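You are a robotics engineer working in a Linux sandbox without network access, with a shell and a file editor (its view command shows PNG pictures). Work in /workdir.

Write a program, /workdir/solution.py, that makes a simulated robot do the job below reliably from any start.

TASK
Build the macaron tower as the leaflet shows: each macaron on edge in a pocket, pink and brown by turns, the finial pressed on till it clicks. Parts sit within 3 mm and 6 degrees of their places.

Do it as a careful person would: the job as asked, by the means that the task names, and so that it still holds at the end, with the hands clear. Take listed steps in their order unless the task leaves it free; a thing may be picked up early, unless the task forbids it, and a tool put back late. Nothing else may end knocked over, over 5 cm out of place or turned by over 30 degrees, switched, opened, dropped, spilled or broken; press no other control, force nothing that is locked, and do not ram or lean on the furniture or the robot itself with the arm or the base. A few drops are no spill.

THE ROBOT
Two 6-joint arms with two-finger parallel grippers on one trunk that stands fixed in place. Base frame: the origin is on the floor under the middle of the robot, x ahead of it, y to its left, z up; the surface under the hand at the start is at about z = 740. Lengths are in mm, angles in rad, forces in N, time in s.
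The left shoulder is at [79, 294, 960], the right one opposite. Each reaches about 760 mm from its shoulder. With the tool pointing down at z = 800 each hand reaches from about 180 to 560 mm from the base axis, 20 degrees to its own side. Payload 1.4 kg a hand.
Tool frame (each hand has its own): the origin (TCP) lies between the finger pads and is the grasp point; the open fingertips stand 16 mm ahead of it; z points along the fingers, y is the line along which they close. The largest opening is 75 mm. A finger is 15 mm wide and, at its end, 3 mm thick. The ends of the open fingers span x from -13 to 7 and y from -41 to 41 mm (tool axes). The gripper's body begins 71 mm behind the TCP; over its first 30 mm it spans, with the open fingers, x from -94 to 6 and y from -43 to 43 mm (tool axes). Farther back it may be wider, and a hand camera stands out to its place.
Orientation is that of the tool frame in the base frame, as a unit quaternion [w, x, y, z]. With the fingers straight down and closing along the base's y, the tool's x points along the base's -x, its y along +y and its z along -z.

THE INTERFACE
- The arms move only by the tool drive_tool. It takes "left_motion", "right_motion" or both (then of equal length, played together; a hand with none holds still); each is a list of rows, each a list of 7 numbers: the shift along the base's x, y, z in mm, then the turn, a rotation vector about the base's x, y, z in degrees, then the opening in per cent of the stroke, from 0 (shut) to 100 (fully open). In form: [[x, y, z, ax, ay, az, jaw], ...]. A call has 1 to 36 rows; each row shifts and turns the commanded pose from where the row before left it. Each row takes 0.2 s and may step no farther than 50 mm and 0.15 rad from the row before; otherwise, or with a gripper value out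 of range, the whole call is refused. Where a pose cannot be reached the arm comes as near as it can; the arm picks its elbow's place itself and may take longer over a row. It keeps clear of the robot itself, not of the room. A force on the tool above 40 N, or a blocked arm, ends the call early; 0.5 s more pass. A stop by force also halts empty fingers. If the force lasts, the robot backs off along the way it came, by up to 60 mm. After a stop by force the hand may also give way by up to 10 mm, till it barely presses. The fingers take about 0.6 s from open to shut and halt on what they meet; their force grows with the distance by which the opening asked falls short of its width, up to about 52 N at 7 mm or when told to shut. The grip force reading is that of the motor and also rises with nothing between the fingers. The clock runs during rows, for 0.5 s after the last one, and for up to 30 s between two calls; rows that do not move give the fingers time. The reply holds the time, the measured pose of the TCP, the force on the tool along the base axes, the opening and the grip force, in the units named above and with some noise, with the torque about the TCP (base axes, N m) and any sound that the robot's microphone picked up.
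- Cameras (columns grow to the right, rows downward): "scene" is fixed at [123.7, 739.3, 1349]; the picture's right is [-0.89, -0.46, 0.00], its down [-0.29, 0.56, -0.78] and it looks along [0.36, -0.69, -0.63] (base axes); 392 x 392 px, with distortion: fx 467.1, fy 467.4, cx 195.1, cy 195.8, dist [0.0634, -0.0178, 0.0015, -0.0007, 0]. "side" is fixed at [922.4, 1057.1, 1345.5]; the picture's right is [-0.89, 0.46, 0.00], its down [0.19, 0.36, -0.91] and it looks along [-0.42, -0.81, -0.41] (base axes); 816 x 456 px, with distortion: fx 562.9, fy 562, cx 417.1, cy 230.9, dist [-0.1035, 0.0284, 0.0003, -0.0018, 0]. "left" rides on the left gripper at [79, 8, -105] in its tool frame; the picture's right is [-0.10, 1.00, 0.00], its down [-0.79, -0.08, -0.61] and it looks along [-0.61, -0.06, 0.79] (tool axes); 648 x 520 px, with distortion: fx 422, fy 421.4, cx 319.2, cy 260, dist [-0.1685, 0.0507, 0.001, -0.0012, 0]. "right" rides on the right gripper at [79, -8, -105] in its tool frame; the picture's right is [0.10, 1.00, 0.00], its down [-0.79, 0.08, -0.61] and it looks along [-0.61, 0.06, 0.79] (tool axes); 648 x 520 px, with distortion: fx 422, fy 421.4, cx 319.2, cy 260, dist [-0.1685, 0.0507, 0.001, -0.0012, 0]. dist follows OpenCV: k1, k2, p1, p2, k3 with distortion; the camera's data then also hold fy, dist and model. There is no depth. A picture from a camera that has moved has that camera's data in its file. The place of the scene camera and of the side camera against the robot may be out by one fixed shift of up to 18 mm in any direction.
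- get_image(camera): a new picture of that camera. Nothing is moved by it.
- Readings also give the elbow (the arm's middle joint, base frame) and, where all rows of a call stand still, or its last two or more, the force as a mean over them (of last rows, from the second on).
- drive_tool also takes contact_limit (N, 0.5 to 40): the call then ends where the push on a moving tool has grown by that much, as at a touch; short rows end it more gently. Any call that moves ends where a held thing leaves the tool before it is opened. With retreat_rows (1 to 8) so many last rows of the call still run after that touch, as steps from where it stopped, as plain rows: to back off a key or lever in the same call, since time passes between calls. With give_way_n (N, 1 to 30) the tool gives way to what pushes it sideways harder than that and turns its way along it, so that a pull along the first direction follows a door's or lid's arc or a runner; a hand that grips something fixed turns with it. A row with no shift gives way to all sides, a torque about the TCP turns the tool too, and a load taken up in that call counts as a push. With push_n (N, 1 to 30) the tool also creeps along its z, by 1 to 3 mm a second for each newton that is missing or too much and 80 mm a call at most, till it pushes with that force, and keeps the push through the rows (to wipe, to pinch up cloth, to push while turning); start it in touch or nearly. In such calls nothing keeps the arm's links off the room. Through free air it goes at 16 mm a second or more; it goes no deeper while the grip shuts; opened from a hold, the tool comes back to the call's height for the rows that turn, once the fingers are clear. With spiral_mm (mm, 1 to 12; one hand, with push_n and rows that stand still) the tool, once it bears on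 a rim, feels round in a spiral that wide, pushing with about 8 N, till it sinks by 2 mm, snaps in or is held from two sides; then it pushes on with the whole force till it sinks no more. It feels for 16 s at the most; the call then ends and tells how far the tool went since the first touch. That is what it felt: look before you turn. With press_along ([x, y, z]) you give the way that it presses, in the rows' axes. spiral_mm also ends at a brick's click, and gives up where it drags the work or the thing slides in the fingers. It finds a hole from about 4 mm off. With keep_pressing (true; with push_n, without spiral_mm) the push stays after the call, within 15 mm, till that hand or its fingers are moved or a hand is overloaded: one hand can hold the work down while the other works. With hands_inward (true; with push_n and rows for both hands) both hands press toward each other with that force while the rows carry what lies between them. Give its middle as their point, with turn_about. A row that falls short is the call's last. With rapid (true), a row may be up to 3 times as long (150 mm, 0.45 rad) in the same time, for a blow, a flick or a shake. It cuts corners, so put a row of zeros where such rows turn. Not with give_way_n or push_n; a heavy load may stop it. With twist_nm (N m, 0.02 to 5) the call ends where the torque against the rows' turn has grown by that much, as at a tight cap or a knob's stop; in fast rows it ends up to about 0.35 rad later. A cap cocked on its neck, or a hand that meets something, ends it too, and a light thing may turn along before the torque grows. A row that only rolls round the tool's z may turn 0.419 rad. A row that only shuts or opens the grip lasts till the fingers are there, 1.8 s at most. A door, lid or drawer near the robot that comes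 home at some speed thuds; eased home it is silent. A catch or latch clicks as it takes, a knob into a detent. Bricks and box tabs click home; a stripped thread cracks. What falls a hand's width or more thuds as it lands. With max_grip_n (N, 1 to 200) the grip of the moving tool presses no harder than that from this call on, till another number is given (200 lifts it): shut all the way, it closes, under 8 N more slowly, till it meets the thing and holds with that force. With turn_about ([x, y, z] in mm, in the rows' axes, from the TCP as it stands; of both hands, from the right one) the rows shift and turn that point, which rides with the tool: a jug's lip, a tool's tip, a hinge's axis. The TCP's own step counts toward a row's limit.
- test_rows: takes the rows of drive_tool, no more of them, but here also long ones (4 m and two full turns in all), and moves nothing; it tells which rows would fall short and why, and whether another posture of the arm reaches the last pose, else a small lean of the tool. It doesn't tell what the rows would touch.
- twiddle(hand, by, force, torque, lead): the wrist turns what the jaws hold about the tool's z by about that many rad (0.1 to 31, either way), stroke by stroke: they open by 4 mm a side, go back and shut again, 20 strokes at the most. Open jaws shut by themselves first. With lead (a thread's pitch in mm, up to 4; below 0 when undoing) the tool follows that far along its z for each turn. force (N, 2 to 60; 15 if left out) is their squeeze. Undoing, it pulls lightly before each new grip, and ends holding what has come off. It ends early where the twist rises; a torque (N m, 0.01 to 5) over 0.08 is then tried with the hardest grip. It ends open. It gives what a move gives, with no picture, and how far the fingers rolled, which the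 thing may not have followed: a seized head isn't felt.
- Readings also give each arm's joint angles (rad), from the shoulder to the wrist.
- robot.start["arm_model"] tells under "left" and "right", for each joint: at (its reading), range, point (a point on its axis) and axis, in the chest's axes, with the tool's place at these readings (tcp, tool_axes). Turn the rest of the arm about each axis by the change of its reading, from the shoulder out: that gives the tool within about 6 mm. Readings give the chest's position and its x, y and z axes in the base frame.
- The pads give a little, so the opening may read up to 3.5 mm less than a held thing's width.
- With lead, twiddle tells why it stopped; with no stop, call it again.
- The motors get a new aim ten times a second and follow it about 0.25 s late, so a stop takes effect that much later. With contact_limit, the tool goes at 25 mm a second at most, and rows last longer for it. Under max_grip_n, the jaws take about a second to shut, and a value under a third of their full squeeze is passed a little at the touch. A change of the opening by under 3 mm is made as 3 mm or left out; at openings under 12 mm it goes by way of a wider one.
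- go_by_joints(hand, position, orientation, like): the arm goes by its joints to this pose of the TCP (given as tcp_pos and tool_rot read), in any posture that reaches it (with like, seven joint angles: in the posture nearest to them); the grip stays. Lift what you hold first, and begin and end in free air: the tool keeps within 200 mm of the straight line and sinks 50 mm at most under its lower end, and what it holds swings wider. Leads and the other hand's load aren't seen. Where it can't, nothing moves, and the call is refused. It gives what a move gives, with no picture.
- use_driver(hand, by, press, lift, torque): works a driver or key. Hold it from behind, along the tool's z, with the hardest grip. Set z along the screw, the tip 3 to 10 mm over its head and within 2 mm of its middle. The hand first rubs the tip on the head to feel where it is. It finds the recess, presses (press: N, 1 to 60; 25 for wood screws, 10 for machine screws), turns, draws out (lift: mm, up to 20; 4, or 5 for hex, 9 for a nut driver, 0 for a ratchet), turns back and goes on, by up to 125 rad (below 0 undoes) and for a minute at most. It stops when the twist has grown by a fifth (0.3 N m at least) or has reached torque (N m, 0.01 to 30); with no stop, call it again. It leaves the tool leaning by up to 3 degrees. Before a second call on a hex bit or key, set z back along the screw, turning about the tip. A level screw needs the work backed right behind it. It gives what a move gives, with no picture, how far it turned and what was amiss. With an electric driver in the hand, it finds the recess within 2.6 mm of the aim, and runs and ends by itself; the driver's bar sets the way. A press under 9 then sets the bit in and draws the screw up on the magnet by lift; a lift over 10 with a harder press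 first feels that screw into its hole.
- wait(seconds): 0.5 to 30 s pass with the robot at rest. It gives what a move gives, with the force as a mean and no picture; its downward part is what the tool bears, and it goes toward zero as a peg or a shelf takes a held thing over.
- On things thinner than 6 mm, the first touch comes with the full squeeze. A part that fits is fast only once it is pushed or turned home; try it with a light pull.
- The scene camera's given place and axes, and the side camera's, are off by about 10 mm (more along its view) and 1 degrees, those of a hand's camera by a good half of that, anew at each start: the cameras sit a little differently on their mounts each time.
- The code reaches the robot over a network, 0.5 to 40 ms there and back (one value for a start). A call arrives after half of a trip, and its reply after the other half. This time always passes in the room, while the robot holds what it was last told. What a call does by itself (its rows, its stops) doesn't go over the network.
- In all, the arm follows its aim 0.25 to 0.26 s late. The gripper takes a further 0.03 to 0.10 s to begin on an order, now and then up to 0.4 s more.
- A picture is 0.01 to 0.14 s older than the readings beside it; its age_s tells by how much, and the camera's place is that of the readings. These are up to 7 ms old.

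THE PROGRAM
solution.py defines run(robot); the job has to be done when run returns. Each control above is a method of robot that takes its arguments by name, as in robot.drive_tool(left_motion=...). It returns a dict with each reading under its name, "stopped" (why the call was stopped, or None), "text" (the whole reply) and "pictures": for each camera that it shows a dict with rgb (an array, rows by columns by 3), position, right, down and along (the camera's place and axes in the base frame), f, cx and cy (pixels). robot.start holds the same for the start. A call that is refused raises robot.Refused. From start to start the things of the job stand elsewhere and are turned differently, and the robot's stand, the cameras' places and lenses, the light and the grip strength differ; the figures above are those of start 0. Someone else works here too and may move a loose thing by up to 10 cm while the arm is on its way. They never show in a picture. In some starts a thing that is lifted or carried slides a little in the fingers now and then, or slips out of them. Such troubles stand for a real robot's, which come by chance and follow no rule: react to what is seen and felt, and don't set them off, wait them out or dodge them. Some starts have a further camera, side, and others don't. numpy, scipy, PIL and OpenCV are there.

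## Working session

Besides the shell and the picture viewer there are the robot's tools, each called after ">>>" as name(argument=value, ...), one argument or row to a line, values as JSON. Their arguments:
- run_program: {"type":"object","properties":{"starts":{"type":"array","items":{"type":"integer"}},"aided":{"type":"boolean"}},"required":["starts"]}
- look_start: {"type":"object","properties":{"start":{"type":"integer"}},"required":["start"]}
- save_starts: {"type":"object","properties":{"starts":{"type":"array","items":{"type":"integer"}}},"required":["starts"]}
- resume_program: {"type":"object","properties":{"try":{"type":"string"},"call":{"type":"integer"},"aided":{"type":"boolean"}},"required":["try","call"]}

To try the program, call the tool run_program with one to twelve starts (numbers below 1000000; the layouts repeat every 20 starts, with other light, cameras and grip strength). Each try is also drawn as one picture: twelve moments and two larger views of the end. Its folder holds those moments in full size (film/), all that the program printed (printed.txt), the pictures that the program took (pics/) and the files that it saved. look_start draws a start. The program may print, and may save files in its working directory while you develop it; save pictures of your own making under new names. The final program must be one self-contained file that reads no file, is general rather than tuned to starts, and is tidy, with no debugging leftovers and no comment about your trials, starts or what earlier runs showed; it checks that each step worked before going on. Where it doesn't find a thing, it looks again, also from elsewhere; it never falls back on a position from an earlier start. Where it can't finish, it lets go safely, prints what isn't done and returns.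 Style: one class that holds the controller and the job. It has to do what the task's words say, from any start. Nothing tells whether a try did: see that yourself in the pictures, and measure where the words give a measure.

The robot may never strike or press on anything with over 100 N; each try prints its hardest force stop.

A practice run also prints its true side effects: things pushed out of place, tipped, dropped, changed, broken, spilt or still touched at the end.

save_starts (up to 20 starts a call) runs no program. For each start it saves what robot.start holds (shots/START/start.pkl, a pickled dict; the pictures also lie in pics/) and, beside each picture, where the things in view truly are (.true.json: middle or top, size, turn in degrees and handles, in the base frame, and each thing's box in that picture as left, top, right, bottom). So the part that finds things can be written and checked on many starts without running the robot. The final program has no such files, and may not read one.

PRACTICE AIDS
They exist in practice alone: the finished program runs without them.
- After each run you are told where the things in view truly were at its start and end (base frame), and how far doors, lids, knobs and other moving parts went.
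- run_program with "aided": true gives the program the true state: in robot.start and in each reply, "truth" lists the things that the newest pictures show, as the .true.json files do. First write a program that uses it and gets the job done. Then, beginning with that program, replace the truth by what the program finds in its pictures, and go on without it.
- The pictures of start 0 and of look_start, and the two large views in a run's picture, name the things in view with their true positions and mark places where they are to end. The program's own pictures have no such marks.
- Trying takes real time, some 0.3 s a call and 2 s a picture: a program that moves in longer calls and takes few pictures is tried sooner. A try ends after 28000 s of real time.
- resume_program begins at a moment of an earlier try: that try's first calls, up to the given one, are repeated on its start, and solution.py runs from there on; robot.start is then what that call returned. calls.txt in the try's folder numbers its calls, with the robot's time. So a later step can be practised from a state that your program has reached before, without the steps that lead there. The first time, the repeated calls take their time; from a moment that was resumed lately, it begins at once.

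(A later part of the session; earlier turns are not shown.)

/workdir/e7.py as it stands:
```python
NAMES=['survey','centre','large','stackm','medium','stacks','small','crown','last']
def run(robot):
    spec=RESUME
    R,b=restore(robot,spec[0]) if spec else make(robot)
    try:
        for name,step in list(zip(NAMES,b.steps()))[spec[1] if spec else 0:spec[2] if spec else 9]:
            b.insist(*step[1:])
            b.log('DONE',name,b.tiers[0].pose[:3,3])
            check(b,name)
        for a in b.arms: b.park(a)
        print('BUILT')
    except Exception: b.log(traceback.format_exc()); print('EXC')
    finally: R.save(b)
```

View /workdir/v/a.jpg

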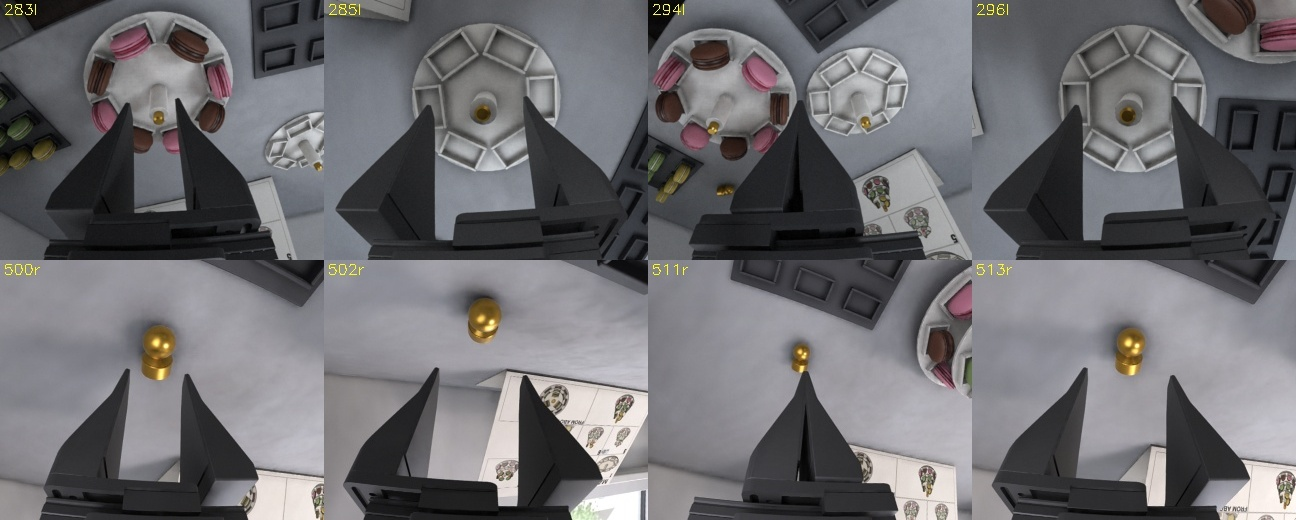

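```bash
cd /workdir && ls && wc -l src/* && cat mk.sh go.sh
```

```text
an5.py
an6.py
core.py
dbg.py
dev.py
e5.py
e6.py
e7.py
ed.py
fit2.py
fit4.py
go.sh
kin.py
lay.py
lg.sh
lib0.py
m.py
mk.sh
off.py
old
pics
pl.py
r.sh
replay.py
runs
sh.py
shots
sm.sh
solution.py
src
start0
t1.py
t10.py
t11.py
t12.py
t13.py
t14.py
t15.py
t16.py
t17.py
t18.py
t19.py
t2.py
t20.py
t21.py
t22.py
t23.py
t24.py
t25.py
t26.py
t27.py
t28.py
t29.py
t3.py
t30.py
t31.py
t32.py
t33.py
t4.py
t40.py
t41.py
t42.py
t43.py
t44.py
t45.py
t46.py
t47.py
t5.py
t6.py
t7.py
t8.py
t9.py
v
vis0.py
  137 src/00_head.py
   45 src/10_const.py
   92 src/20_arm.py
  111 src/30_move.py
  263 src/40_see.py
   36 src/45_outline.py
  183 src/50_find.py
  114 src/60_calib.py
  123 src/70_plan.py
  104 src/75_handle.py
  210 src/80_job.py
    4 src/90_run.py
 1422 total
#!/bin/bash
# usage: mk.sh [extra files]  -> solution.py ; core.py is the class alone (for offline work)
cd /workdir; cat src/[0-8]*.py > core.py
if [ $# -gt 0 ]; then cat core.py "$@" > solution.py; else cat src/*.py > solution.py; fi
python3 -c "import ast;ast.parse(open('solution.py').read())"
#!/bin/bash
# usage: go.sh ['RUN/ck.pkl',from,to]
cd /workdir; echo "RESUME=${1:-None}" > v/resume.py; ./mk.sh dev.py v/resume.py e7.py
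```

```bash
cd /workdir && cat src/00_head* src/10_const* src/20_arm* src/30_move*
```

```text
"""Builds the macaron tower of the leaflet with two soft arms and their hand cameras.

Lengths are in mm, angles in rad and poses are 4 x 4 matrices. Every part is a body of
revolution about its own z axis. The joint readings only bring a hand near its work: each
grasp and each placing is steered by fitting the known shapes to that hand's pictures.
"""
import itertools
from copy import copy
from types import SimpleNamespace

import cv2
import numpy as np
from numpy.linalg import inv, norm
from scipy.optimize import least_squares

X, Y, Z = np.eye(3)
DEG = np.pi / 180


def record(**fields):
    """A bundle of fields that equals only itself."""
    return SimpleNamespace(identity=object(), **fields)


def frame(turn=(0, 0, 0), place=(0, 0, 0)):
    """A pose from a rotation vector (or matrix) and a position."""
    pose = np.eye(4)
    turn = np.asarray(turn, float)
    pose[:3, :3] = turn if turn.ndim == 2 else cv2.Rodrigues(turn)[0]
    pose[:3, 3] = place
    return pose


def shift(*place):
    return frame(place=np.ravel(place))


def gap(a, b):
    """Shift and turn, along the outer axes, that lead from pose a to pose b."""
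    return np.r_[b[:3, 3] - a[:3, 3], cv2.Rodrigues(b[:3, :3] @ a[:3, :3].T)[0].ravel()]


def moved(pose, step):
    """The pose after such a shift and turn."""
    return frame(frame(step[3:])[:3, :3] @ pose[:3, :3], pose[:3, 3] + step[:3])


def apply(pose, points):
    return np.asarray(points, float) @ pose[:3, :3].T + pose[:3, 3]


def unit(v):
    return v / (norm(v, axis=-1, keepdims=True) + 1e-12)


def heading(v):
    return np.arctan2(v[1], v[0])


def wrap(angle, period=2 * np.pi):
    return (angle + period / 2) % period - period / 2


def pointing(place, yaw=0.0, lean=0.0, roll=0.0):
    """Tool pose with the fingers down and tipped by lean toward yaw; unrolled, its camera trails behind."""
    return shift(place) @ frame(yaw * Z) @ frame((np.pi - lean) * Y) @ frame(-roll * Z)


def lying(place, yaw):
    """Pose of a body whose axis is level and points along yaw."""
    return shift(place) @ frame(yaw * Z) @ frame(np.pi / 2 * Y)


def levelled(pose):
    """The same body, spun about its axis so that its y axis is level."""
    return pose @ frame(np.arctan2(-pose[2, 1], -pose[2, 0]) * Z)


def spins(notch):
    """All turns about z by multiples of this angle."""
    return np.array([frame(a * Z) for a in np.arange(0, 2 * np.pi - 0.01, notch)])


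def spun_like(pose, like, notch):
    """The upright pose, spun by the multiple of notch that brings it nearest to like."""
    turn = heading(like[:, 0]) - heading(pose[:, 0])
    return pose @ frame((turn - wrap(turn, notch)) * Z)


def aligned(pose, goal):
    """The body at the goal's place and along the goal's axis, either way round, turned as little as can be."""
    axis = goal[:3, 2] * np.sign(goal[:3, 2] @ pose[:3, 2])
    normal = np.cross(pose[:3, 2], axis)
    return moved(pose, np.r_[goal[:3, 3] - pose[:3, 3], unit(normal) * np.arctan2(norm(normal), pose[:3, 2] @ axis)])


def blur(image, sigma):
    return cv2.GaussianBlur(image, (0, 0), sigma)


def sample(image, pixels):
    """Image values between the pixels."""
    at = np.clip(pixels, -9, 9999).astype(np.float32).reshape(-1, pixels.shape[-2], 2)
    values = cv2.remap(image, at, None, cv2.INTER_LINEAR, borderMode=cv2.BORDER_REPLICATE)
    return values.reshape(pixels.shape[:-1] + image.shape[2:])


def solid(*profile):
    """A convex body of revolution from its (radius, height) corners, listed upward."""
    corners = np.array([(0, profile[0][1]), *profile, (0, profile[-1][1])], float)
    sides = np.diff(corners, axis=0)
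    normals = unit(sides @ [[0, -1], [1, 0]])
    ring = np.exp(2j * np.pi * np.arange(48) / 48)
    skin = np.array([(r * at.real, r * at.imag, z) for r, z in profile for at in ring])
    return record(normals=normals, offsets=(normals * corners[:-1]).sum(1), skin=skin,
                           size=norm(corners, axis=1).max())


def post(radius, low, high):
    return solid((radius, low), (radius, high))


def ball(radius, height):
    return solid(*[(radius * np.cos(a), height + radius * np.sin(a)) for a in np.linspace(-1.45, 1.45, 13)])


def fixture(name, place, *bodies):
    """Something that is only in the way."""
    return record(name=name, colour=None, pose=shift(place), parts=bodies, solids=bodies)


def barrier(name, edge, toward, *profiles):
    """A straight obstacle, as the side of a huge round one; each profile lists (overhang, height) corners."""
    huge = 1e6
    return fixture(name, edge - huge * toward, *[solid(*[(huge + out, z) for out, z in corners]) for corners in profiles])


class TowerBuilder:
    STROKE, HOVER = 75.0, 42.0  # the widest opening; how far over its work a hand arrives
    PARKED = np.array([0, -0.3, 1.15, 0.45, np.pi / 2, 0])  # an arm raised high above the other one's work
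    LEVER = np.array([450.0, 320, 210, 150, 255, 256])  # how much a rad of each joint counts as travel

    STEEP = 1.15  # the most that a hand leans from the vertical
    EASE, NOTCH = 3.0, 7.5 * DEG  # how far each finger backs off to let go; the step between the grasps that are tried

    # The tiers, measured from the top of their plates. Pockets lie on a ring, the first one along x. Turned by
    # any multiple of its notch, a tier has a pocket in line with a pink one and one of each tier between.
    TIERS = {"large tier": dict(pockets=8, ring=76.0, rim=98.0, base=26.0, notch=360 * DEG, colours=("pink", "brown")),
             "medium tier": dict(pockets=6, ring=56.0, rim=77.0, base=4.0, notch=30 * DEG, colours=("green",)),
             "small tier": dict(pockets=3, ring=39.0, rim=60.0, base=4.0, notch=60 * DEG, colours=("yellow",))}
    POCKET, WALL, WALL_TOP = (12.2, 19.4), 2.5, 9.0  # inner half sizes along and across the ring's radius
    PLAY = np.array([0, 2.4, 1.0])  # of a macaron in its pocket: down, along and across
    COLUMN, COLUMN_TOP, PEG_TOP = 11.0, 51.0, 63.0
    RADIUS, THICK, TRAY_FLOOR = 20.5, 22.0, 4.0  # of a macaron, and where it stands in its tray
    KNOB, FINIAL = 11.5, 37.3  # the radius and the length of the finial
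    SPACING = 1.2  # between the points at which an outline is looked for
    COUNTS = {"pink": 4, "brown": 4, "green": 6, "yellow": 3, "gold": 1}
    HUES = {"pink": 16 * DEG, "brown": 41 * DEG, "gold": 70 * DEG, "yellow": 78 * DEG, "green": 112 * DEG}

    # A finger's cross sections: tool z, x of its far edge, thickness. Its near side is flat.
    FINGER = np.array([(16, -3.5, 1.0), (-16.8, -29.2, 6.7), (-45, -51.3, 18.2), (-60, -80, 22.5)])
    FINGER_SIDE = 6.0

    def __init__(self, robot):
        self.robot = robot
        self.reply = robot.start
        self.random = np.random.default_rng(0)
        self.table = 740.0
        self.left, self.right = self.arms = [self.make_arm(hand) for hand in ("left", "right")]
        self.tiers = [self.make_tier(name) for name in self.TIERS]
        self.parts, self.tower, self.trays, self.missing, self.sightings = [], [], [], [], []
        chest = robot.start["chest position"][2]
        self.trunk = [barrier("crossbar", 166 * X, X, [(0, chest - 157), (0, chest - 87)])]
        self.trunk += [fixture("shoulder", arm.base, post(48, -46, 90)) for arm in self.arms]
        self.room, self.area, self.way, self.shunned, self.clicked = [], None, None, [], False

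    @property
    def things(self):
        """All that is known to stand around."""
        known = self.tiers + self.parts + self.trays + self.trunk + self.room
        return [thing for thing in known if thing.pose is not None and thing not in (self.left.held, self.right.held)]

    # ---------------------------------------------------------------- arm model

    def make_arm(self, hand):
        """The arm's chain, laid out at the posture where its forearm and tool point straight ahead."""
        start = self.robot.start
        model, used = start["arm_model"][hand], [0, 1, 3, 4, 5, 6]
        chest = np.array(start["chest position"])
        at, axes = np.array(model["at"])[used], unit(np.array(model["axis"])[used])
        points = np.array(model["point"])[used] + chest
        zero = np.array([0, 0, np.pi / 2, 0, np.pi / 2, 0])
        turned, pivots, signs = np.eye(4), [], []
        for point, axis, angle, along in zip(points, axes, zero - at, (Z, Y, Y, Y, Z, X)):
            pivots.append(apply(turned, point))
            signs.append(np.sign(turned[:3, :3] @ axis @ along))
            turned = turned @ shift(point) @ frame(axis * angle) @ shift(-point)
        pivots.append(apply(turned, np.array(model["tcp"]) + chest))
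        pivots[4] = pivots[5] = np.array([pivots[4][0], pivots[4][1], pivots[5][2]])
        arm = record(name=hand, side=1 if hand == "left" else -1, base=pivots[0], zero=zero,
                              links=np.diff(pivots, axis=0) * [1, 0, 1], signs=np.array(signs),
                              limits=np.array(model["range"])[used], errors=np.zeros(16), held=None, grasp=None, origin=None,
                              jaw=self.STROKE, width=start[hand + "_width"])
        arm.q = self.solve(arm, self.read_pose(arm, start))
        arm.mount = inv(self.read_pose(arm, start)) @ self.camera_pose(start["pictures"][hand])
        arm.eye, arm.optics = arm.mount.copy(), self.optics(start["pictures"][hand])
        return arm

    @staticmethod
    def read_pose(arm, reply):
        w, *v = reply[arm.name + "_tool_rot"]
        return frame(2 * np.arctan2(norm(v), w) * unit(np.array(v)), reply[arm.name + "_tcp_pos"])

    @staticmethod
    def camera_pose(picture):
        u, _, v = np.linalg.svd(np.array([picture["right"], picture["down"], picture["along"]]).T)
        return frame(u @ v, picture["position"])

    @staticmethod
    def chain(arm, q):
        """Tool pose, joint axes and joint places of the ideal arm at the joint angles q."""
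        turn, place, axes, places = np.eye(3), arm.base, [], []
        for axis, sign, angle, link in zip((Z, Y, Y, Y, Z, X), arm.signs, q - arm.zero, arm.links):
            axes.append(turn @ axis * sign)
            places.append(place)
            turn = turn @ cv2.Rodrigues(axis * sign * angle)[0]
            place = place + turn @ link
        return frame(turn @ np.array([[0, 0, 1], [0, 1, 0], [-1, 0, 0]]), place), np.array(axes), np.array(places)

    @staticmethod
    def solve(arm, tool):
        """Joint angles of the ideal arm for a tool pose; beyond its reach the elbow is straight."""
        turn = tool[:3, :3] @ np.array([[0, 0, -1], [0, 1, 0], [1, 0, 0]])
        wrist = tool[:3, 3] - turn @ arm.links[5] - arm.base
        yaw = heading(wrist)
        c, s = np.cos(yaw), np.sin(yaw)
        rest = np.array([[c, s, 0], [-s, c, 0], [0, 0, 1]]) @ turn
        pitch = np.arctan2(-rest[2, 0], rest[0, 0])
        offset, upper, fore, last = arm.links[:4, 0] - 1j * arm.links[:4, 2]
        span = np.hypot(*wrist[:2]) - 1j * wrist[2] - offset - last * np.exp(1j * pitch)
        bend = (abs(span) ** 2 - abs(upper) ** 2 - abs(fore) ** 2) / (2 * abs(upper) * abs(fore))
        elbow = np.arccos(min(max(bend, -1), 1)) - np.angle(fore / upper)
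        shoulder = np.angle(span) - np.angle(upper + fore * np.exp(1j * elbow))
        angles = [yaw, wrap(shoulder), elbow, wrap(pitch - shoulder - elbow), np.arcsin(min(max(rest[1, 0], -1), 1)),
                  np.arctan2(-rest[1, 2], rest[1, 1])]
        return arm.zero + arm.signs * angles

    @staticmethod
    def slack(arm, q):
        """How far the joints are from their limits, and the elbow from being straight."""
        return min((q - arm.limits[:, 0]).min(), (arm.limits[:, 1] - q).min(), (q[2] - 0.55) / 2)

    def weight_torques(self, arm, q):
        """Roughly what gravity asks of the four joints that sag, in N m, beyond a middling posture."""
        tool, axes, places = self.chain(arm, q)
        masses = np.array([1.3, 1.0, 0.5, 0.9])
        middles = np.array([places[1:3].mean(0), places[2:4].mean(0), places[4], apply(tool, (-35, 0, -100))])
        levers = [masses[first:] @ (middles[first:] - places[joint]) for first, joint in ((0, 1), (1, 2), (2, 3), (3, 4))]
        return np.array([axis[1] * lever[0] - axis[0] * lever[1] for axis, lever in zip(axes[1:], levers)]) / 102 - [8.5, 4.5, 0, 0]

    def misreading(self, arm, q, errors):
        """True minus read joint angles: an offset for each joint, and the sag under gravity."""
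        return errors[:6] + np.r_[0, errors[6:10] * self.weight_torques(arm, q), 0]

    def hand_at(self, arm, q=None, errors=None):
        """Where the fingers truly are at these readings."""
        q, errors = arm.q if q is None else q, arm.errors if errors is None else errors
        return self.chain(arm, q + self.misreading(arm, q, errors))[0] @ frame(errors[13:], errors[10:13])

    def readings_for(self, arm, hand):
        """The readings at which the fingers truly are at this pose."""
        true = self.solve(arm, hand @ inv(frame(arm.errors[13:], arm.errors[10:13])))
        return true - self.misreading(arm, true - arm.errors[:6], arm.errors)

    # ---------------------------------------------------------------- motion

    def drive(self, arm, steps, jaw=None, **options):
        """Sends the steps as rows, cut to length; a stop that no option asked for is an error."""
        arm.jaw = arm.jaw if jaw is None else float(np.clip(jaw, 0, self.STROKE))
        rows = []
        for step in np.array(steps, float):
            parts = int(max(norm(step[:3]) / 48, norm(step[3:]) / 0.145)) + 1
            rows += [[*(step[:3] / parts).tolist(), *(step[3:] / parts / DEG).tolist(), arm.jaw / self.STROKE * 100]] * parts
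        for first in range(0, len(rows), 36):
            self.reply = self.robot.drive_tool(**{arm.name + "_motion": rows[first:first + 36]}, **options)
            arm.q, arm.width = self.solve(arm, self.read_pose(arm, self.reply)), self.reply[arm.name + "_width"]
            self.clicked |= any(sound in str(self.reply.get("heard")) for sound in ("snap", "click"))
            if self.reply["stopped"] and not {"contact_limit", "push_n"} & set(options):
                raise RuntimeError(f"the {arm.name} arm was stopped: {self.reply['stopped']}")

    def follow(self, arm, path, pace=36.0, rest=2, **options):
        """Runs through these readings from where the arm is, easing in and out; pace is in mm a row."""
        path = np.array([arm.q, *path])
        lengths = np.r_[0, np.cumsum(norm(np.diff(path, axis=0) * self.LEVER, axis=1) + 1e-6)]
        count = int(lengths[-1] / pace) + 3
        speeds = np.minimum(np.minimum(np.arange(1, count + 1), np.arange(count, 0, -1)), 3)
        marks = np.r_[0, np.cumsum(speeds)] / speeds.sum() * lengths[-1]
        poses = [self.chain(arm, q)[0] for q in np.array([np.interp(marks, lengths, angles) for angles in path.T]).T]
        self.drive(arm, [gap(a, b) for a, b in zip(poses, poses[1:])] + [np.zeros(6)] * rest, **options)

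    def straight(self, arm, start, goal):
        """Readings along the straight line between two poses of the hand."""
        step = gap(start, goal)
        count = int(norm(step[:3]) / 12 + norm(step[3:]) / 0.1) + 1
        return [self.readings_for(arm, moved(start, step * at / count)) for at in range(1, count + 1)]

    def upward(self, arm, height):
        """Readings straight up from where the hand is, as far as the arm can follow."""
        hand = self.hand_at(arm)
        return list(itertools.takewhile(lambda q: self.slack(arm, q) > 0, self.straight(arm, hand, shift(height * Z) @ hand)))

    def approach(self, arm, goal, heights, **options):
        """Brings the hand to these heights above the goal; each call also mends part of the error left so far."""
        last = self.hand_at(arm)[2, 3] - goal[2, 3]
        for height in heights:
            was, aim = (self.chain(arm, self.readings_for(arm, shift(up * Z) @ goal))[0] for up in (last, height))
            error = gap(self.chain(arm, arm.q)[0], was)
            if norm(error[:3]) > 25:
                raise RuntimeError(f"the {arm.name} hand is too far off its work")
            gains = np.interp(norm(error[:3]), (1, 3), (0.6, 0.95)), np.interp(norm(error[3:]), (0.01, 0.03), (0.3, 0.9))
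            step = gap(was, aim) + error * np.repeat(gains, 3)
            count = 2 + int(norm(step[:3]) / 9 + norm(step[3:]) / 0.06)
            self.drive(arm, [step / count] * count + [np.zeros(6)] * (count > 2), **options)
            last = height

    def hand_points(self, arm, width):
        """Points on the fingers, the gripper's body and the camera with its stalk."""
        body = np.mgrid[-94:7:12.5, -48:49:12, -92:-66:25].reshape(3, -1).T
        motor = [(-44 + 32 * np.cos(a), 32 * np.sin(a), z) for a in np.arange(0, 6.2, 0.52) for z in (-130, -170, -210)]
        camera = apply(arm.mount, np.mgrid[-13:14:13, -13:14:13, -38:-11:13].reshape(3, -1).T)
        stalk = np.linspace((-10, 0, -119), (80, 0, -119), 8)
        return np.vstack([self.finger_points(width, np.linspace(16, -66, 16)), body, motor, camera, stalk])

    def clearance(self, arm, postures, points, ignore=(), sunk=0.0):
        """How near these points of the hand, and the wrist, come to the table and the things in each posture."""
        clouds, around = [], 38 * np.vstack([np.eye(3), -np.eye(3)])
        for q in postures:
            _, axes, places = self.chain(arm, q + self.misreading(arm, q, arm.errors))
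            clouds.append(np.vstack([apply(self.hand_at(arm, q), points), places[4] - 70 * axes[4] + around, places[3] + around]))
        clouds = np.array(clouds)
        nearest = clouds[..., 2] - self.table + sunk
        for thing in self.things:
            if thing not in ignore:
                near = norm(clouds - thing.pose[:3, 3], axis=-1) < max(body.size for body in thing.solids) + 30
                if near.any():
                    nearest[near] = np.minimum(nearest[near], self.distance(clouds[near], [thing]))
        return nearest.min(1)

    def travel(self, arm, goal, rise=0.0, **options):
        """Goes straight up by rise and then to a pose, lifting the arm at its shoulder to clear all things."""
        lead, end = self.upward(arm, rise) if rise else [], self.readings_for(arm, goal)
        begin, points = lead[-1] if lead else arm.q, self.hand_points(arm, max(arm.width, options.get("jaw", 0)))
        if arm.held:
            points = np.vstack([points] + [apply(arm.grasp, body.skin[::3]) for body in arm.held.solids])
        at = np.linspace(0, 1, 25)[:, None]
        across, arch = np.clip(1.4 * at - 0.2, 0, 1), np.minimum(1, 4 * np.minimum(at, 1 - at))
        detours, best = itertools.product(np.arange(0, 0.75, 0.07), (0, 0.2, 0.4), (0, 0.25)), None
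        for lift, draw, swing in sorted(detours, key=sum):
            path = begin + (end - begin) * (across if lift else at) + arch * [arm.side * swing, -lift - draw, draw, 0.6 * lift, 0, 0]
            path[1:-1] = np.clip(path[1:-1], arm.limits[:, 0] + 0.03, arm.limits[:, 1] - 0.03)
            room = self.clearance(arm, path, points)
            spare = (room - np.minimum(20, np.minimum(room[0] + 60 * at, room[-1] + 60 * (1 - at)).ravel() - 2)).min()
            if not best or spare > best[0] + 1:
                best = spare, path
            if best[0] > -1:
                break
        if best[0] < -14:
            raise RuntimeError(f"the {arm.name} arm has no free way")
        self.follow(arm, [*lead, *best[1][1:]], **options)

    def azimuth(self, arm, point):
        return heading(point - arm.base)

    def above(self, arm, yaw, reach, height, lean=0.0, roll=0.0):
        """A pose of the hand over the table, told from its own shoulder; yaw and roll count outward."""
        place = np.r_[arm.base[:2] + reach * np.array([np.cos(yaw), np.sin(yaw * arm.side)]), self.table + height]
        return pointing(place, yaw * arm.side, lean, roll * arm.side)

    def park(self, arm):
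        if norm(arm.q - self.PARKED) > 0.3:
            self.travel(arm, self.hand_at(arm, self.PARKED), rest=0)

    def other(self, arm):
        return self.left if arm is self.right else self.right
```

```bash
cd /workdir && cat src/40_see* src/45_outline*
```

```text
    # ---------------------------------------------------------------- pictures

    def look(self, arm):
        """A new picture from the hand's camera; its pose also gives the most exact joint angles."""
        picture = self.robot.get_image(camera=arm.name)["pictures"][arm.name]
        arm.q = self.solve(arm, self.camera_pose(picture) @ inv(arm.mount))
        return self.make_view(arm, picture)

    @staticmethod
    def optics(picture):
        return dict(focal=np.array([picture["f"], picture.get("fy", picture["f"])]), shape=picture["rgb"].shape[:2],
                    centre=np.array([picture["cx"], picture["cy"]]), lens=np.array(picture.get("dist", np.zeros(5)), float))

    def make_view(self, arm, picture):
        rgb = blur(picture["rgb"].astype(np.float32), 0.7)
        coarse = np.log(rgb[::4, ::4].reshape(-1, 3) + 4)
        cast = coarse - coarse.mean(1, keepdims=True)
        plain = (np.abs(cast).max(1) < 0.16) & (coarse.mean(1) > np.percentile(coarse.mean(1), 40)) & (coarse.max(1) < 5.5)
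        red, green, blue = np.moveaxis(rgb * np.exp(-np.median(cast[plain], axis=0)).astype(np.float32), 2, 0)
        grey = (red + green + blue) / 3
        return SimpleNamespace(**vars(self.foresee(arm, self.hand_at(arm), arm.width)), q=arm.q.copy(), masks={}, shades={},
                               grey=grey, light=np.log(grey + 8),
                               tint=np.dstack([(red - green) * 0.7071, (red + green - 2 * blue) * 0.4082]))

    def foresee(self, arm, hand, width):
        """Where the camera is at this pose of the hand, and which of its pixels the gripper leaves free."""
        view = record(arm=arm, width=width, pose=arm.eye, **arm.optics)
        hidden = np.zeros(view.shape, np.uint8)
        hidden[int(0.8 * len(hidden)):] = 1
        for finger in np.split(self.project(view, self.finger_points(width, np.linspace(16, -46, 14))), 2):
            pixels = finger.reshape(14, -1, 2).round().astype(np.int32)
            for slab in zip(pixels, pixels[1:]):
                cv2.fillConvexPoly(hidden, cv2.convexHull(np.vstack(slab)), 1)
        view.free = (1 - cv2.dilate(hidden, np.ones((9, 9), np.uint8))).astype(np.float32)
        view.free[:4] = view.free[:, :4] = view.free[:, -4:] = 0
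        view.pose = hand @ arm.eye
        return view

    def renew(self, view):
        """The same picture, placed by the latest calibration."""
        vars(view).update(vars(self.foresee(view.arm, self.hand_at(view.arm, view.q), view.width)), masks={})
        return view

    @staticmethod
    def from_hand(view):
        """The same picture, with the hand's frame in place of the room's."""
        return SimpleNamespace(**{**vars(view), "pose": view.arm.eye})

    @staticmethod
    def project(view, points):
        seen = (points - view.pose[:3, 3]) @ view.pose[:3, :3]
        flat = np.clip(seen[..., :2] / np.maximum(seen[..., 2:], 1), -3, 3)
        k1, k2, p1, p2, k3 = view.lens
        x, y, r = flat[..., 0], flat[..., 1], (flat ** 2).sum(-1)
        radial = 1 + r * (k1 + r * (k2 + r * k3))
        bent = [x * radial + 2 * p1 * x * y + p2 * (r + 2 * x * x), y * radial + p1 * (r + 2 * y * y) + 2 * p2 * x * y]
        return np.stack(bent, -1) * view.focal + view.centre

    @staticmethod
    def point_at(view, pixel, height):
        """Where the ray through a pixel is at this height."""
        matrix = np.c_[np.diag(view.focal), view.centre].tolist() + [[0, 0, 1]]
        flat = cv2.undistortPoints(np.array([[pixel]], float), np.array(matrix), view.lens).ravel()
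        ray = view.pose[:3, :3] @ np.r_[flat, 1]
        return view.pose[:3, 3] + ray * (height - view.pose[2, 3]) / min(ray[2], -0.05)

    def shade(self, view, colour):
        """How much of this colour each pixel has, from 0 for greys and other hues to about 1."""
        if colour not in view.shades:
            hue = self.HUES[colour]
            along, across = (view.tint @ np.float32([np.cos(a), np.sin(a)]) for a in (hue, hue + np.pi / 2))
            strength = np.maximum(along - 1.5 * np.maximum(np.abs(blur(across, 1)) - 0.15 * along, 0), 0)
            view.shades[colour] = strength / (np.maximum(cv2.dilate(strength, np.ones((7, 7))), 0.25 * blur(view.grey, 3)) + 1)
        return view.shades[colour]

    def mask(self, view, colour):
        """The pixels of this colour."""
        if colour not in view.masks:
            a, b = np.moveaxis(blur(view.tint, 0.8), 2, 0)
            strong = np.hypot(a, b) > 0.17 * (view.grey + 8) + 1.5
            view.masks[colour] = strong & (np.abs(wrap(np.arctan2(b, a) - self.HUES[colour])) < 14 * DEG) & (view.free > 0)
        return view.masks[colour]

    def blobs(self, view, colour, height):
        """Pixel, place at this height and seen area in square mm of each patch of this colour."""
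        scale = view.focal[0] / max(view.pose[2, 3] - height, 100)
        brush = cv2.getStructuringElement(cv2.MORPH_ELLIPSE, (2 * int(2.5 * scale) + 1,) * 2)
        whole = cv2.morphologyEx(self.mask(view, colour).astype(np.uint8), cv2.MORPH_CLOSE, brush)
        _, _, stats, pixels = cv2.connectedComponentsWithStats(whole)
        for count, pixel in zip(stats[1:, cv2.CC_STAT_AREA], pixels[1:]):
            if count >= 25:
                place = self.point_at(view, pixel, height)
                yield pixel, place, count * (norm(place - view.pose[:3, 3]) / view.focal[0]) ** 2

    # ---------------------------------------------------------------- fitting shapes to pictures

    def snap(self, view, image, edges, reach, strong, ridge=0.0):
        """Finds each edge in the image within reach pixels: a rise toward its bright side, or a bright ridge."""
        points, along, bright = edges
        pixels = self.project(view, points)
        normals = unit(self.project(view, points + 0.2 * along) - pixels) @ [[0, 1], [-1, 0]]
        spread = ((self.project(view, points + 0.2 * bright) - pixels) * normals).sum(1) / 0.2
        normals *= np.sign(spread)[:, None]
        half = np.maximum(np.abs(spread) * ridge, 2)[:, None] if ridge else 0.9
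        steps = np.arange(-np.ceil(2 * reach) - 1, np.ceil(2 * reach) + 2) / 2
        sideways = normals @ [[0, 1.5], [-1.5, 0]]
        low, middle, high = (sum(sample(image, (pixels + side * sideways)[:, None] + (steps + out * half)[..., None]
                                        * normals[:, None]) for side in (-1, 0, 1)) / 3 for out in (-1, 0, 1))
        if image.ndim == 3:
            contrast = unit(high[:, -3:].sum(1) - low[:, :3].sum(1))[:, None]
            low, high = (low * contrast).sum(2), (high * contrast).sum(2)
        rise = middle - np.maximum(low, high) + (2 * middle - low - high) / 4 if ridge else high - low
        before, here, after = rise[:, :-2], rise[:, 1:-1], rise[:, 2:]
        merit = np.where((here > before) & (here >= after), np.minimum(here, 3 * strong), 0)
        merit *= 1 - 0.6 * (steps[1:-1] / steps[-1]) ** 2
        best = np.arange(len(points)), merit.argmax(1)
        bend = np.minimum(before[best] - 2 * here[best] + after[best], -1e-9)
        offsets = steps[1:-1][best[1]] + np.clip((before[best] - after[best]) / bend / 4, -0.5, 0.5)
        weights = np.where(merit[best] > strong / 5, np.minimum(here[best] / strong, 1), 0)
        return record(view=view, points=points, pixels=pixels + offsets[:, None] * normals, normals=normals,
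                               weights=weights)

    def adjust(self, pose, matches, expected, doubt, tolerance):
        """Moves the pose so that its edges meet the matches; gives it with its support and its information."""
        own = [apply(inv(pose), match.points) for match in matches]
        weights = np.concatenate([match.weights for match in matches])

        def misses(at):
            return np.concatenate([((self.project(match.view, apply(at, points)) - match.pixels) * match.normals).sum(1)
                                   for match, points in zip(matches, own)])

        miss = misses(pose)
        slopes = np.stack([(misses(moved(pose, step)) - miss) * 1e4 for step in np.eye(6) * 1e-4], 1)
        for _ in range(3):
            trust = weights / (tolerance * (1 + (miss / tolerance) ** 2)) ** 2
            information = slopes.T @ (slopes * trust[:, None])
            pull = gap(pose, expected) / doubt ** 2 - slopes.T @ (trust * miss)
            pose = moved(pose, np.linalg.solve(information + np.diag(doubt ** -2.0), pull))
            miss = misses(pose)
        return pose, (weights * (np.abs(miss) < max(tolerance, 1.2))).sum(), information

    def pocket_edges(self, tier, lines):
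        """Points, directions and bright sides of lines on top of the pockets' walls: (inset, side) each."""
        half = np.array(self.POCKET)
        edges = []
        for (inset, side), sign, (across, along, count) in itertools.product(lines, (-1, 1), ((X, Y, 7), (Y, X, 4))):
            for at in np.linspace(-1, 1, count) * (half @ along[:2] - 3.5):
                place = tier.ring * X + self.WALL_TOP * Z + sign * (half @ across[:2] + inset) * across + at * along
                edges.append((place, along, sign * side * across))
        return np.concatenate([apply(turn, edges) for turn in spins(tier.pitch)]).transpose(1, 0, 2)

    def make_part(self, colour, pose=None):
        """A macaron of this colour or, if it is gold, the finial with its ball at the upper end."""
        if colour == "gold":
            end = self.FINIAL / 2
            return record(name="finial", colour=colour, pose=pose, grip=15, twins=spins(2 * self.NOTCH), solids=[post(self.KNOB, -end, end)],
                          parts=[post(self.KNOB, -end, self.KNOB - end), ball(self.KNOB, end - self.KNOB)])
        shell = [(19.2, 2.0), (20.2, 2.7), (self.RADIUS, 3.6)]
        shell += [(self.RADIUS * np.cos(a) ** 0.75, 5.2 + 6.07 * np.sin(a) ** 0.75) for a in np.linspace(0, 1.45, 8)]
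        return record(name=colour + " macaron", colour=colour, pose=pose, grip=3,
                      twins=np.vstack([spins(self.NOTCH), frame(np.pi * X) @ spins(self.NOTCH)]),
                      solids=[post(self.RADIUS, -self.THICK / 2, self.THICK / 2)],
                      parts=[solid(*shell), solid(*[(r, -z) for r, z in reversed(shell)]), post(19.2, -2, 2)])

    def make_tier(self, name):
        tier = record(name=name, pose=None, colour=None, grip=60, **self.TIERS[name])
        tier.parts = [post(tier.rim, -tier.base, 0), post(self.COLUMN, 0, self.COLUMN_TOP), post(6, 0, self.PEG_TOP)]
        tier.solids = tier.parts + [post(tier.rim, 0, self.WALL_TOP)]
        tier.twins, tier.pitch = spins(tier.notch), 2 * np.pi / tier.pockets
        tier.ridges = self.pocket_edges(tier, [(self.WALL / 2, 1)])
        out = np.array([(np.cos(a), np.sin(a), 0) for a in np.arange(0, 2 * np.pi, 7 / tier.rim)])
        tier.edges = np.hstack([self.pocket_edges(tier, [(0, 1), (self.WALL, -1)]), [out * tier.rim, np.cross(Z, out), -out]])
        return tier

    @staticmethod
    def distance(points, things, bodies="solids"):
        """How far each point is, at the least, from these things; below zero inside them."""
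        nearest = np.full(points.shape[:-1], 999.0)
        for thing in things:
            own = apply(inv(thing.pose), points)
            flat = np.stack([np.hypot(own[..., 0], own[..., 1]), own[..., 2]], -1)
            for body in getattr(thing, bodies):
                nearest = np.minimum(nearest, (flat @ body.normals.T - body.offsets).max(-1))
        return nearest

    def in_sight(self, view, points, others, margin=1.5):
        """Which of the points neither the gripper nor one of these things hides."""
        rays = points[:, None] + unit(view.pose[:3, 3] - points)[:, None] * np.arange(4, 124, 3.5)[:, None]
        free = sample(view.free, self.project(view, points)) > 0.99
        near = [thing for thing in others if self.distance(points[::4], [thing], "parts").min() < 120]
        free[free] = self.distance(rays[free], near, "parts").min(1) > margin
        return free

    def fit_tier(self, tier, view, start, doubt, reach, others=(), riders=()):
        """The tier's pose near start: by its empty pockets' walls and the macarons on it, then by its sharp edges."""
        pose, doubt = start, np.array(doubt, float)
        others = [*others, record(pose=start, parts=tier.parts[1:])]
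        scale = view.focal[0] / norm(start[:3, 3] - view.pose[:3, 3])
        empty = self.distance(apply(tier.pose if riders else start, tier.ridges[0]), riders) > 4

        def visible(edges, hiders):
            return edges[:, self.in_sight(view, apply(pose, edges[0]), hiders)] if edges.size else edges

        walls = [(view.light, visible(tier.ridges[:, empty], others), 0.08, 0.9 * self.WALL)]
        for rider in riders:
            edges = self.carried(inv(start), self.outline(view, rider, start @ inv(tier.pose) @ rider.pose))
            walls.append((self.shade(view, rider.colour), visible(edges[:, ::3], [o for o in others if o is not rider]), 0.1, 0))
        share, support, information = 0.0, 0.0, np.zeros((6, 6))
        for far in [far for far in (9, 6, 4, 2.5) if far <= reach] + [1.1, 0.9]:
            others[-1].pose = pose
            groups = walls if far > 2 else [(view.light, visible(tier.edges, others), 0.05, 0)]
            matches = [self.snap(view, image, self.carried(pose, edges), far * scale, strong, ridge)
                       for image, edges, strong, ridge in groups if edges.shape[1] > 3]
            if not matches:
                break
            pose, agreeing, information = self.adjust(pose, matches, start, doubt, max(0.3 * far * scale, 0.7))
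            if far > (5 if riders else 2):
                support, share = agreeing, agreeing / sum(len(match.points) for match in matches)
        return record(pose=pose, support=support, share=share, view=view, good=share > 0.62 and support > 22,
                      information=information)

    @staticmethod
    def carried(pose, edges):
        """Edges, given in a body's frame, when the body is at this pose."""
        return np.array([apply(pose, edges[0]), edges[1] @ pose[:3, :3].T, edges[2] @ pose[:3, :3].T])

    def finger_points(self, width, levels):
        """Points on both fingers' cross sections at these levels along the tool."""
        far, thick = (np.interp(-levels, -self.FINGER[:, 0], column) for column in self.FINGER.T[1:])
        return np.array([(x, side * (width / 2 + y), z) for side in (-1, 1) for z, back, deep in zip(levels, far, thick)
                         for x in np.linspace(back, self.FINGER_SIDE, 5) for y in (0, deep)])

    def finger_edges(self, width):
        """The open fingers' outlines as the hand's camera sees them."""
        (tip, far, thin), (knee, back, thick), (root, _, thickest), _ = self.FINGER
        edges = []
        for side in (-1, 1):
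            near, inner = self.FINGER_SIDE, side * width / 2
            corners = np.array([(near, inner + side * thickest, root), (near, inner + side * thick, knee),
                                (near, inner + side * thin, tip), (near, inner, tip), (far, inner, tip), (back, inner, knee)])
            for a, b, count, bright in zip(corners, corners[1:], (8, 10, 2, 4, 10), (side * Y, side * Y, Z, Z, -X)):
                edges += [(a + (b - a) * at, unit(b - a), bright) for at in np.linspace(0, 1, count + 2)[1:-1]]
        return np.array(edges).transpose(1, 0, 2)

    def find_fingers(self, arm, views):
        """Finds where the camera sits against the fingers, from pictures of the open hand."""
        view = self.from_hand(views[0])
        light = np.mean([view.light for view in views], axis=0)
        points, along, bright = edges = self.finger_edges(arm.width)
        normals, soft = self.snap(view, light, edges, 1, 0.1).normals, blur(light, 2)
        shifts = np.mgrid[-18:19:1.5, -18:19:1.5, -24:25:2].reshape(3, -1).T @ arm.eye[:3, :3].T
        pixels = self.project(view, points + shifts[:, None])
        rise = sample(soft, pixels + 2.5 * normals) - sample(soft, pixels - 2.5 * normals)
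        pose = shift(shifts[np.clip(rise, -0.3, 0.3).sum(1).argmax()])
        grey = np.mean([view.grey / view.grey.mean() for view in views], axis=0)
        for reach in (6, 4, 3, 2):
            match = self.snap(view, grey, (apply(pose, points), along, bright), reach, 0.08)
            pose, support, _ = self.adjust(pose, [match], np.eye(4), np.repeat([8, 0.01], 3), reach / 3)
        if support < len(points) / 3:
            raise RuntimeError(f"the {arm.name} camera doesn't show its fingers")
        arm.eye = inv(pose) @ arm.eye
        return support

    def outline(self, view, thing, pose):
        """Points, directions and inner sides along the thing's outline, as it would be seen at this pose."""
        hulls, edges = [], []
        spacing = self.SPACING * view.focal[0] / norm(pose[:3, 3] - view.pose[:3, 3])
        for body in thing.parts:
            skin = apply(pose, body.skin)
            pixels = self.project(view, skin).astype(np.float32)
            order = cv2.convexHull(pixels, returnPoints=False).ravel()
            ring = np.r_[order, order[0]]
            lengths = np.r_[0, np.cumsum(norm(np.diff(pixels[ring], axis=0), axis=1))] + 1e-6 * np.arange(len(ring))
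            marks = np.linspace(0, lengths[-1], int(min(lengths[-1] / spacing, 150)) + 3, endpoint=False)
            before, points, after = (np.array([np.interp((marks + step) % lengths[-1], lengths, axis) for axis in skin[ring].T]).T
                                     for step in (-1, 0, 1))
            hulls.append(pixels[order])
            edges.append(np.array([points, unit(after - before), unit(points.mean(0) - points)]))
        for k, edge in enumerate(edges):
            pixels = self.project(view, edge[0]).tolist()
            edges[k] = edge[:, [all(cv2.pointPolygonTest(hull, at, True) < -1.5 for hull in hulls[:k] + hulls[k + 1:]) for at in pixels]]
        return np.hstack(edges)

    def fit_outline(self, thing, view, start, doubt, reach, others=()):
        """The pose near start at which the thing's outline meets the edge of its colour, and then the sharp edge there."""
        pose, doubt, shade = start, np.array(doubt, float), self.shade(view, thing.colour)
        scale, sharp = view.focal[0] / norm(start[:3, 3] - view.pose[:3, 3]), np.dstack([view.tint, 0.6 * view.grey]) / 35
        support = share = inside = 0.0
        for far in [far for far in (9, 6, 4, 2.5) if far <= reach] + [1.2, 0.8]:
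            edges = self.outline(view, thing, pose)
            edges = edges[:, self.in_sight(view, edges[0], others)] if edges.size else edges
            if edges.shape[1] < 6:
                break
            match = self.snap(view, shade if far > 2 else sharp, edges, far * scale, 0.1)
            inside = (sample(shade, self.project(view, edges[0] + 5 * edges[2])) > 0.3).mean()
            pose, support, _ = self.adjust(pose, [match], start, doubt, max(0.3 * far * scale, 0.7))
            share = support / len(match.points)
        return record(pose=pose, support=support, share=share, good=share > 0.65 and support > 22 and inside > 0.5)
```

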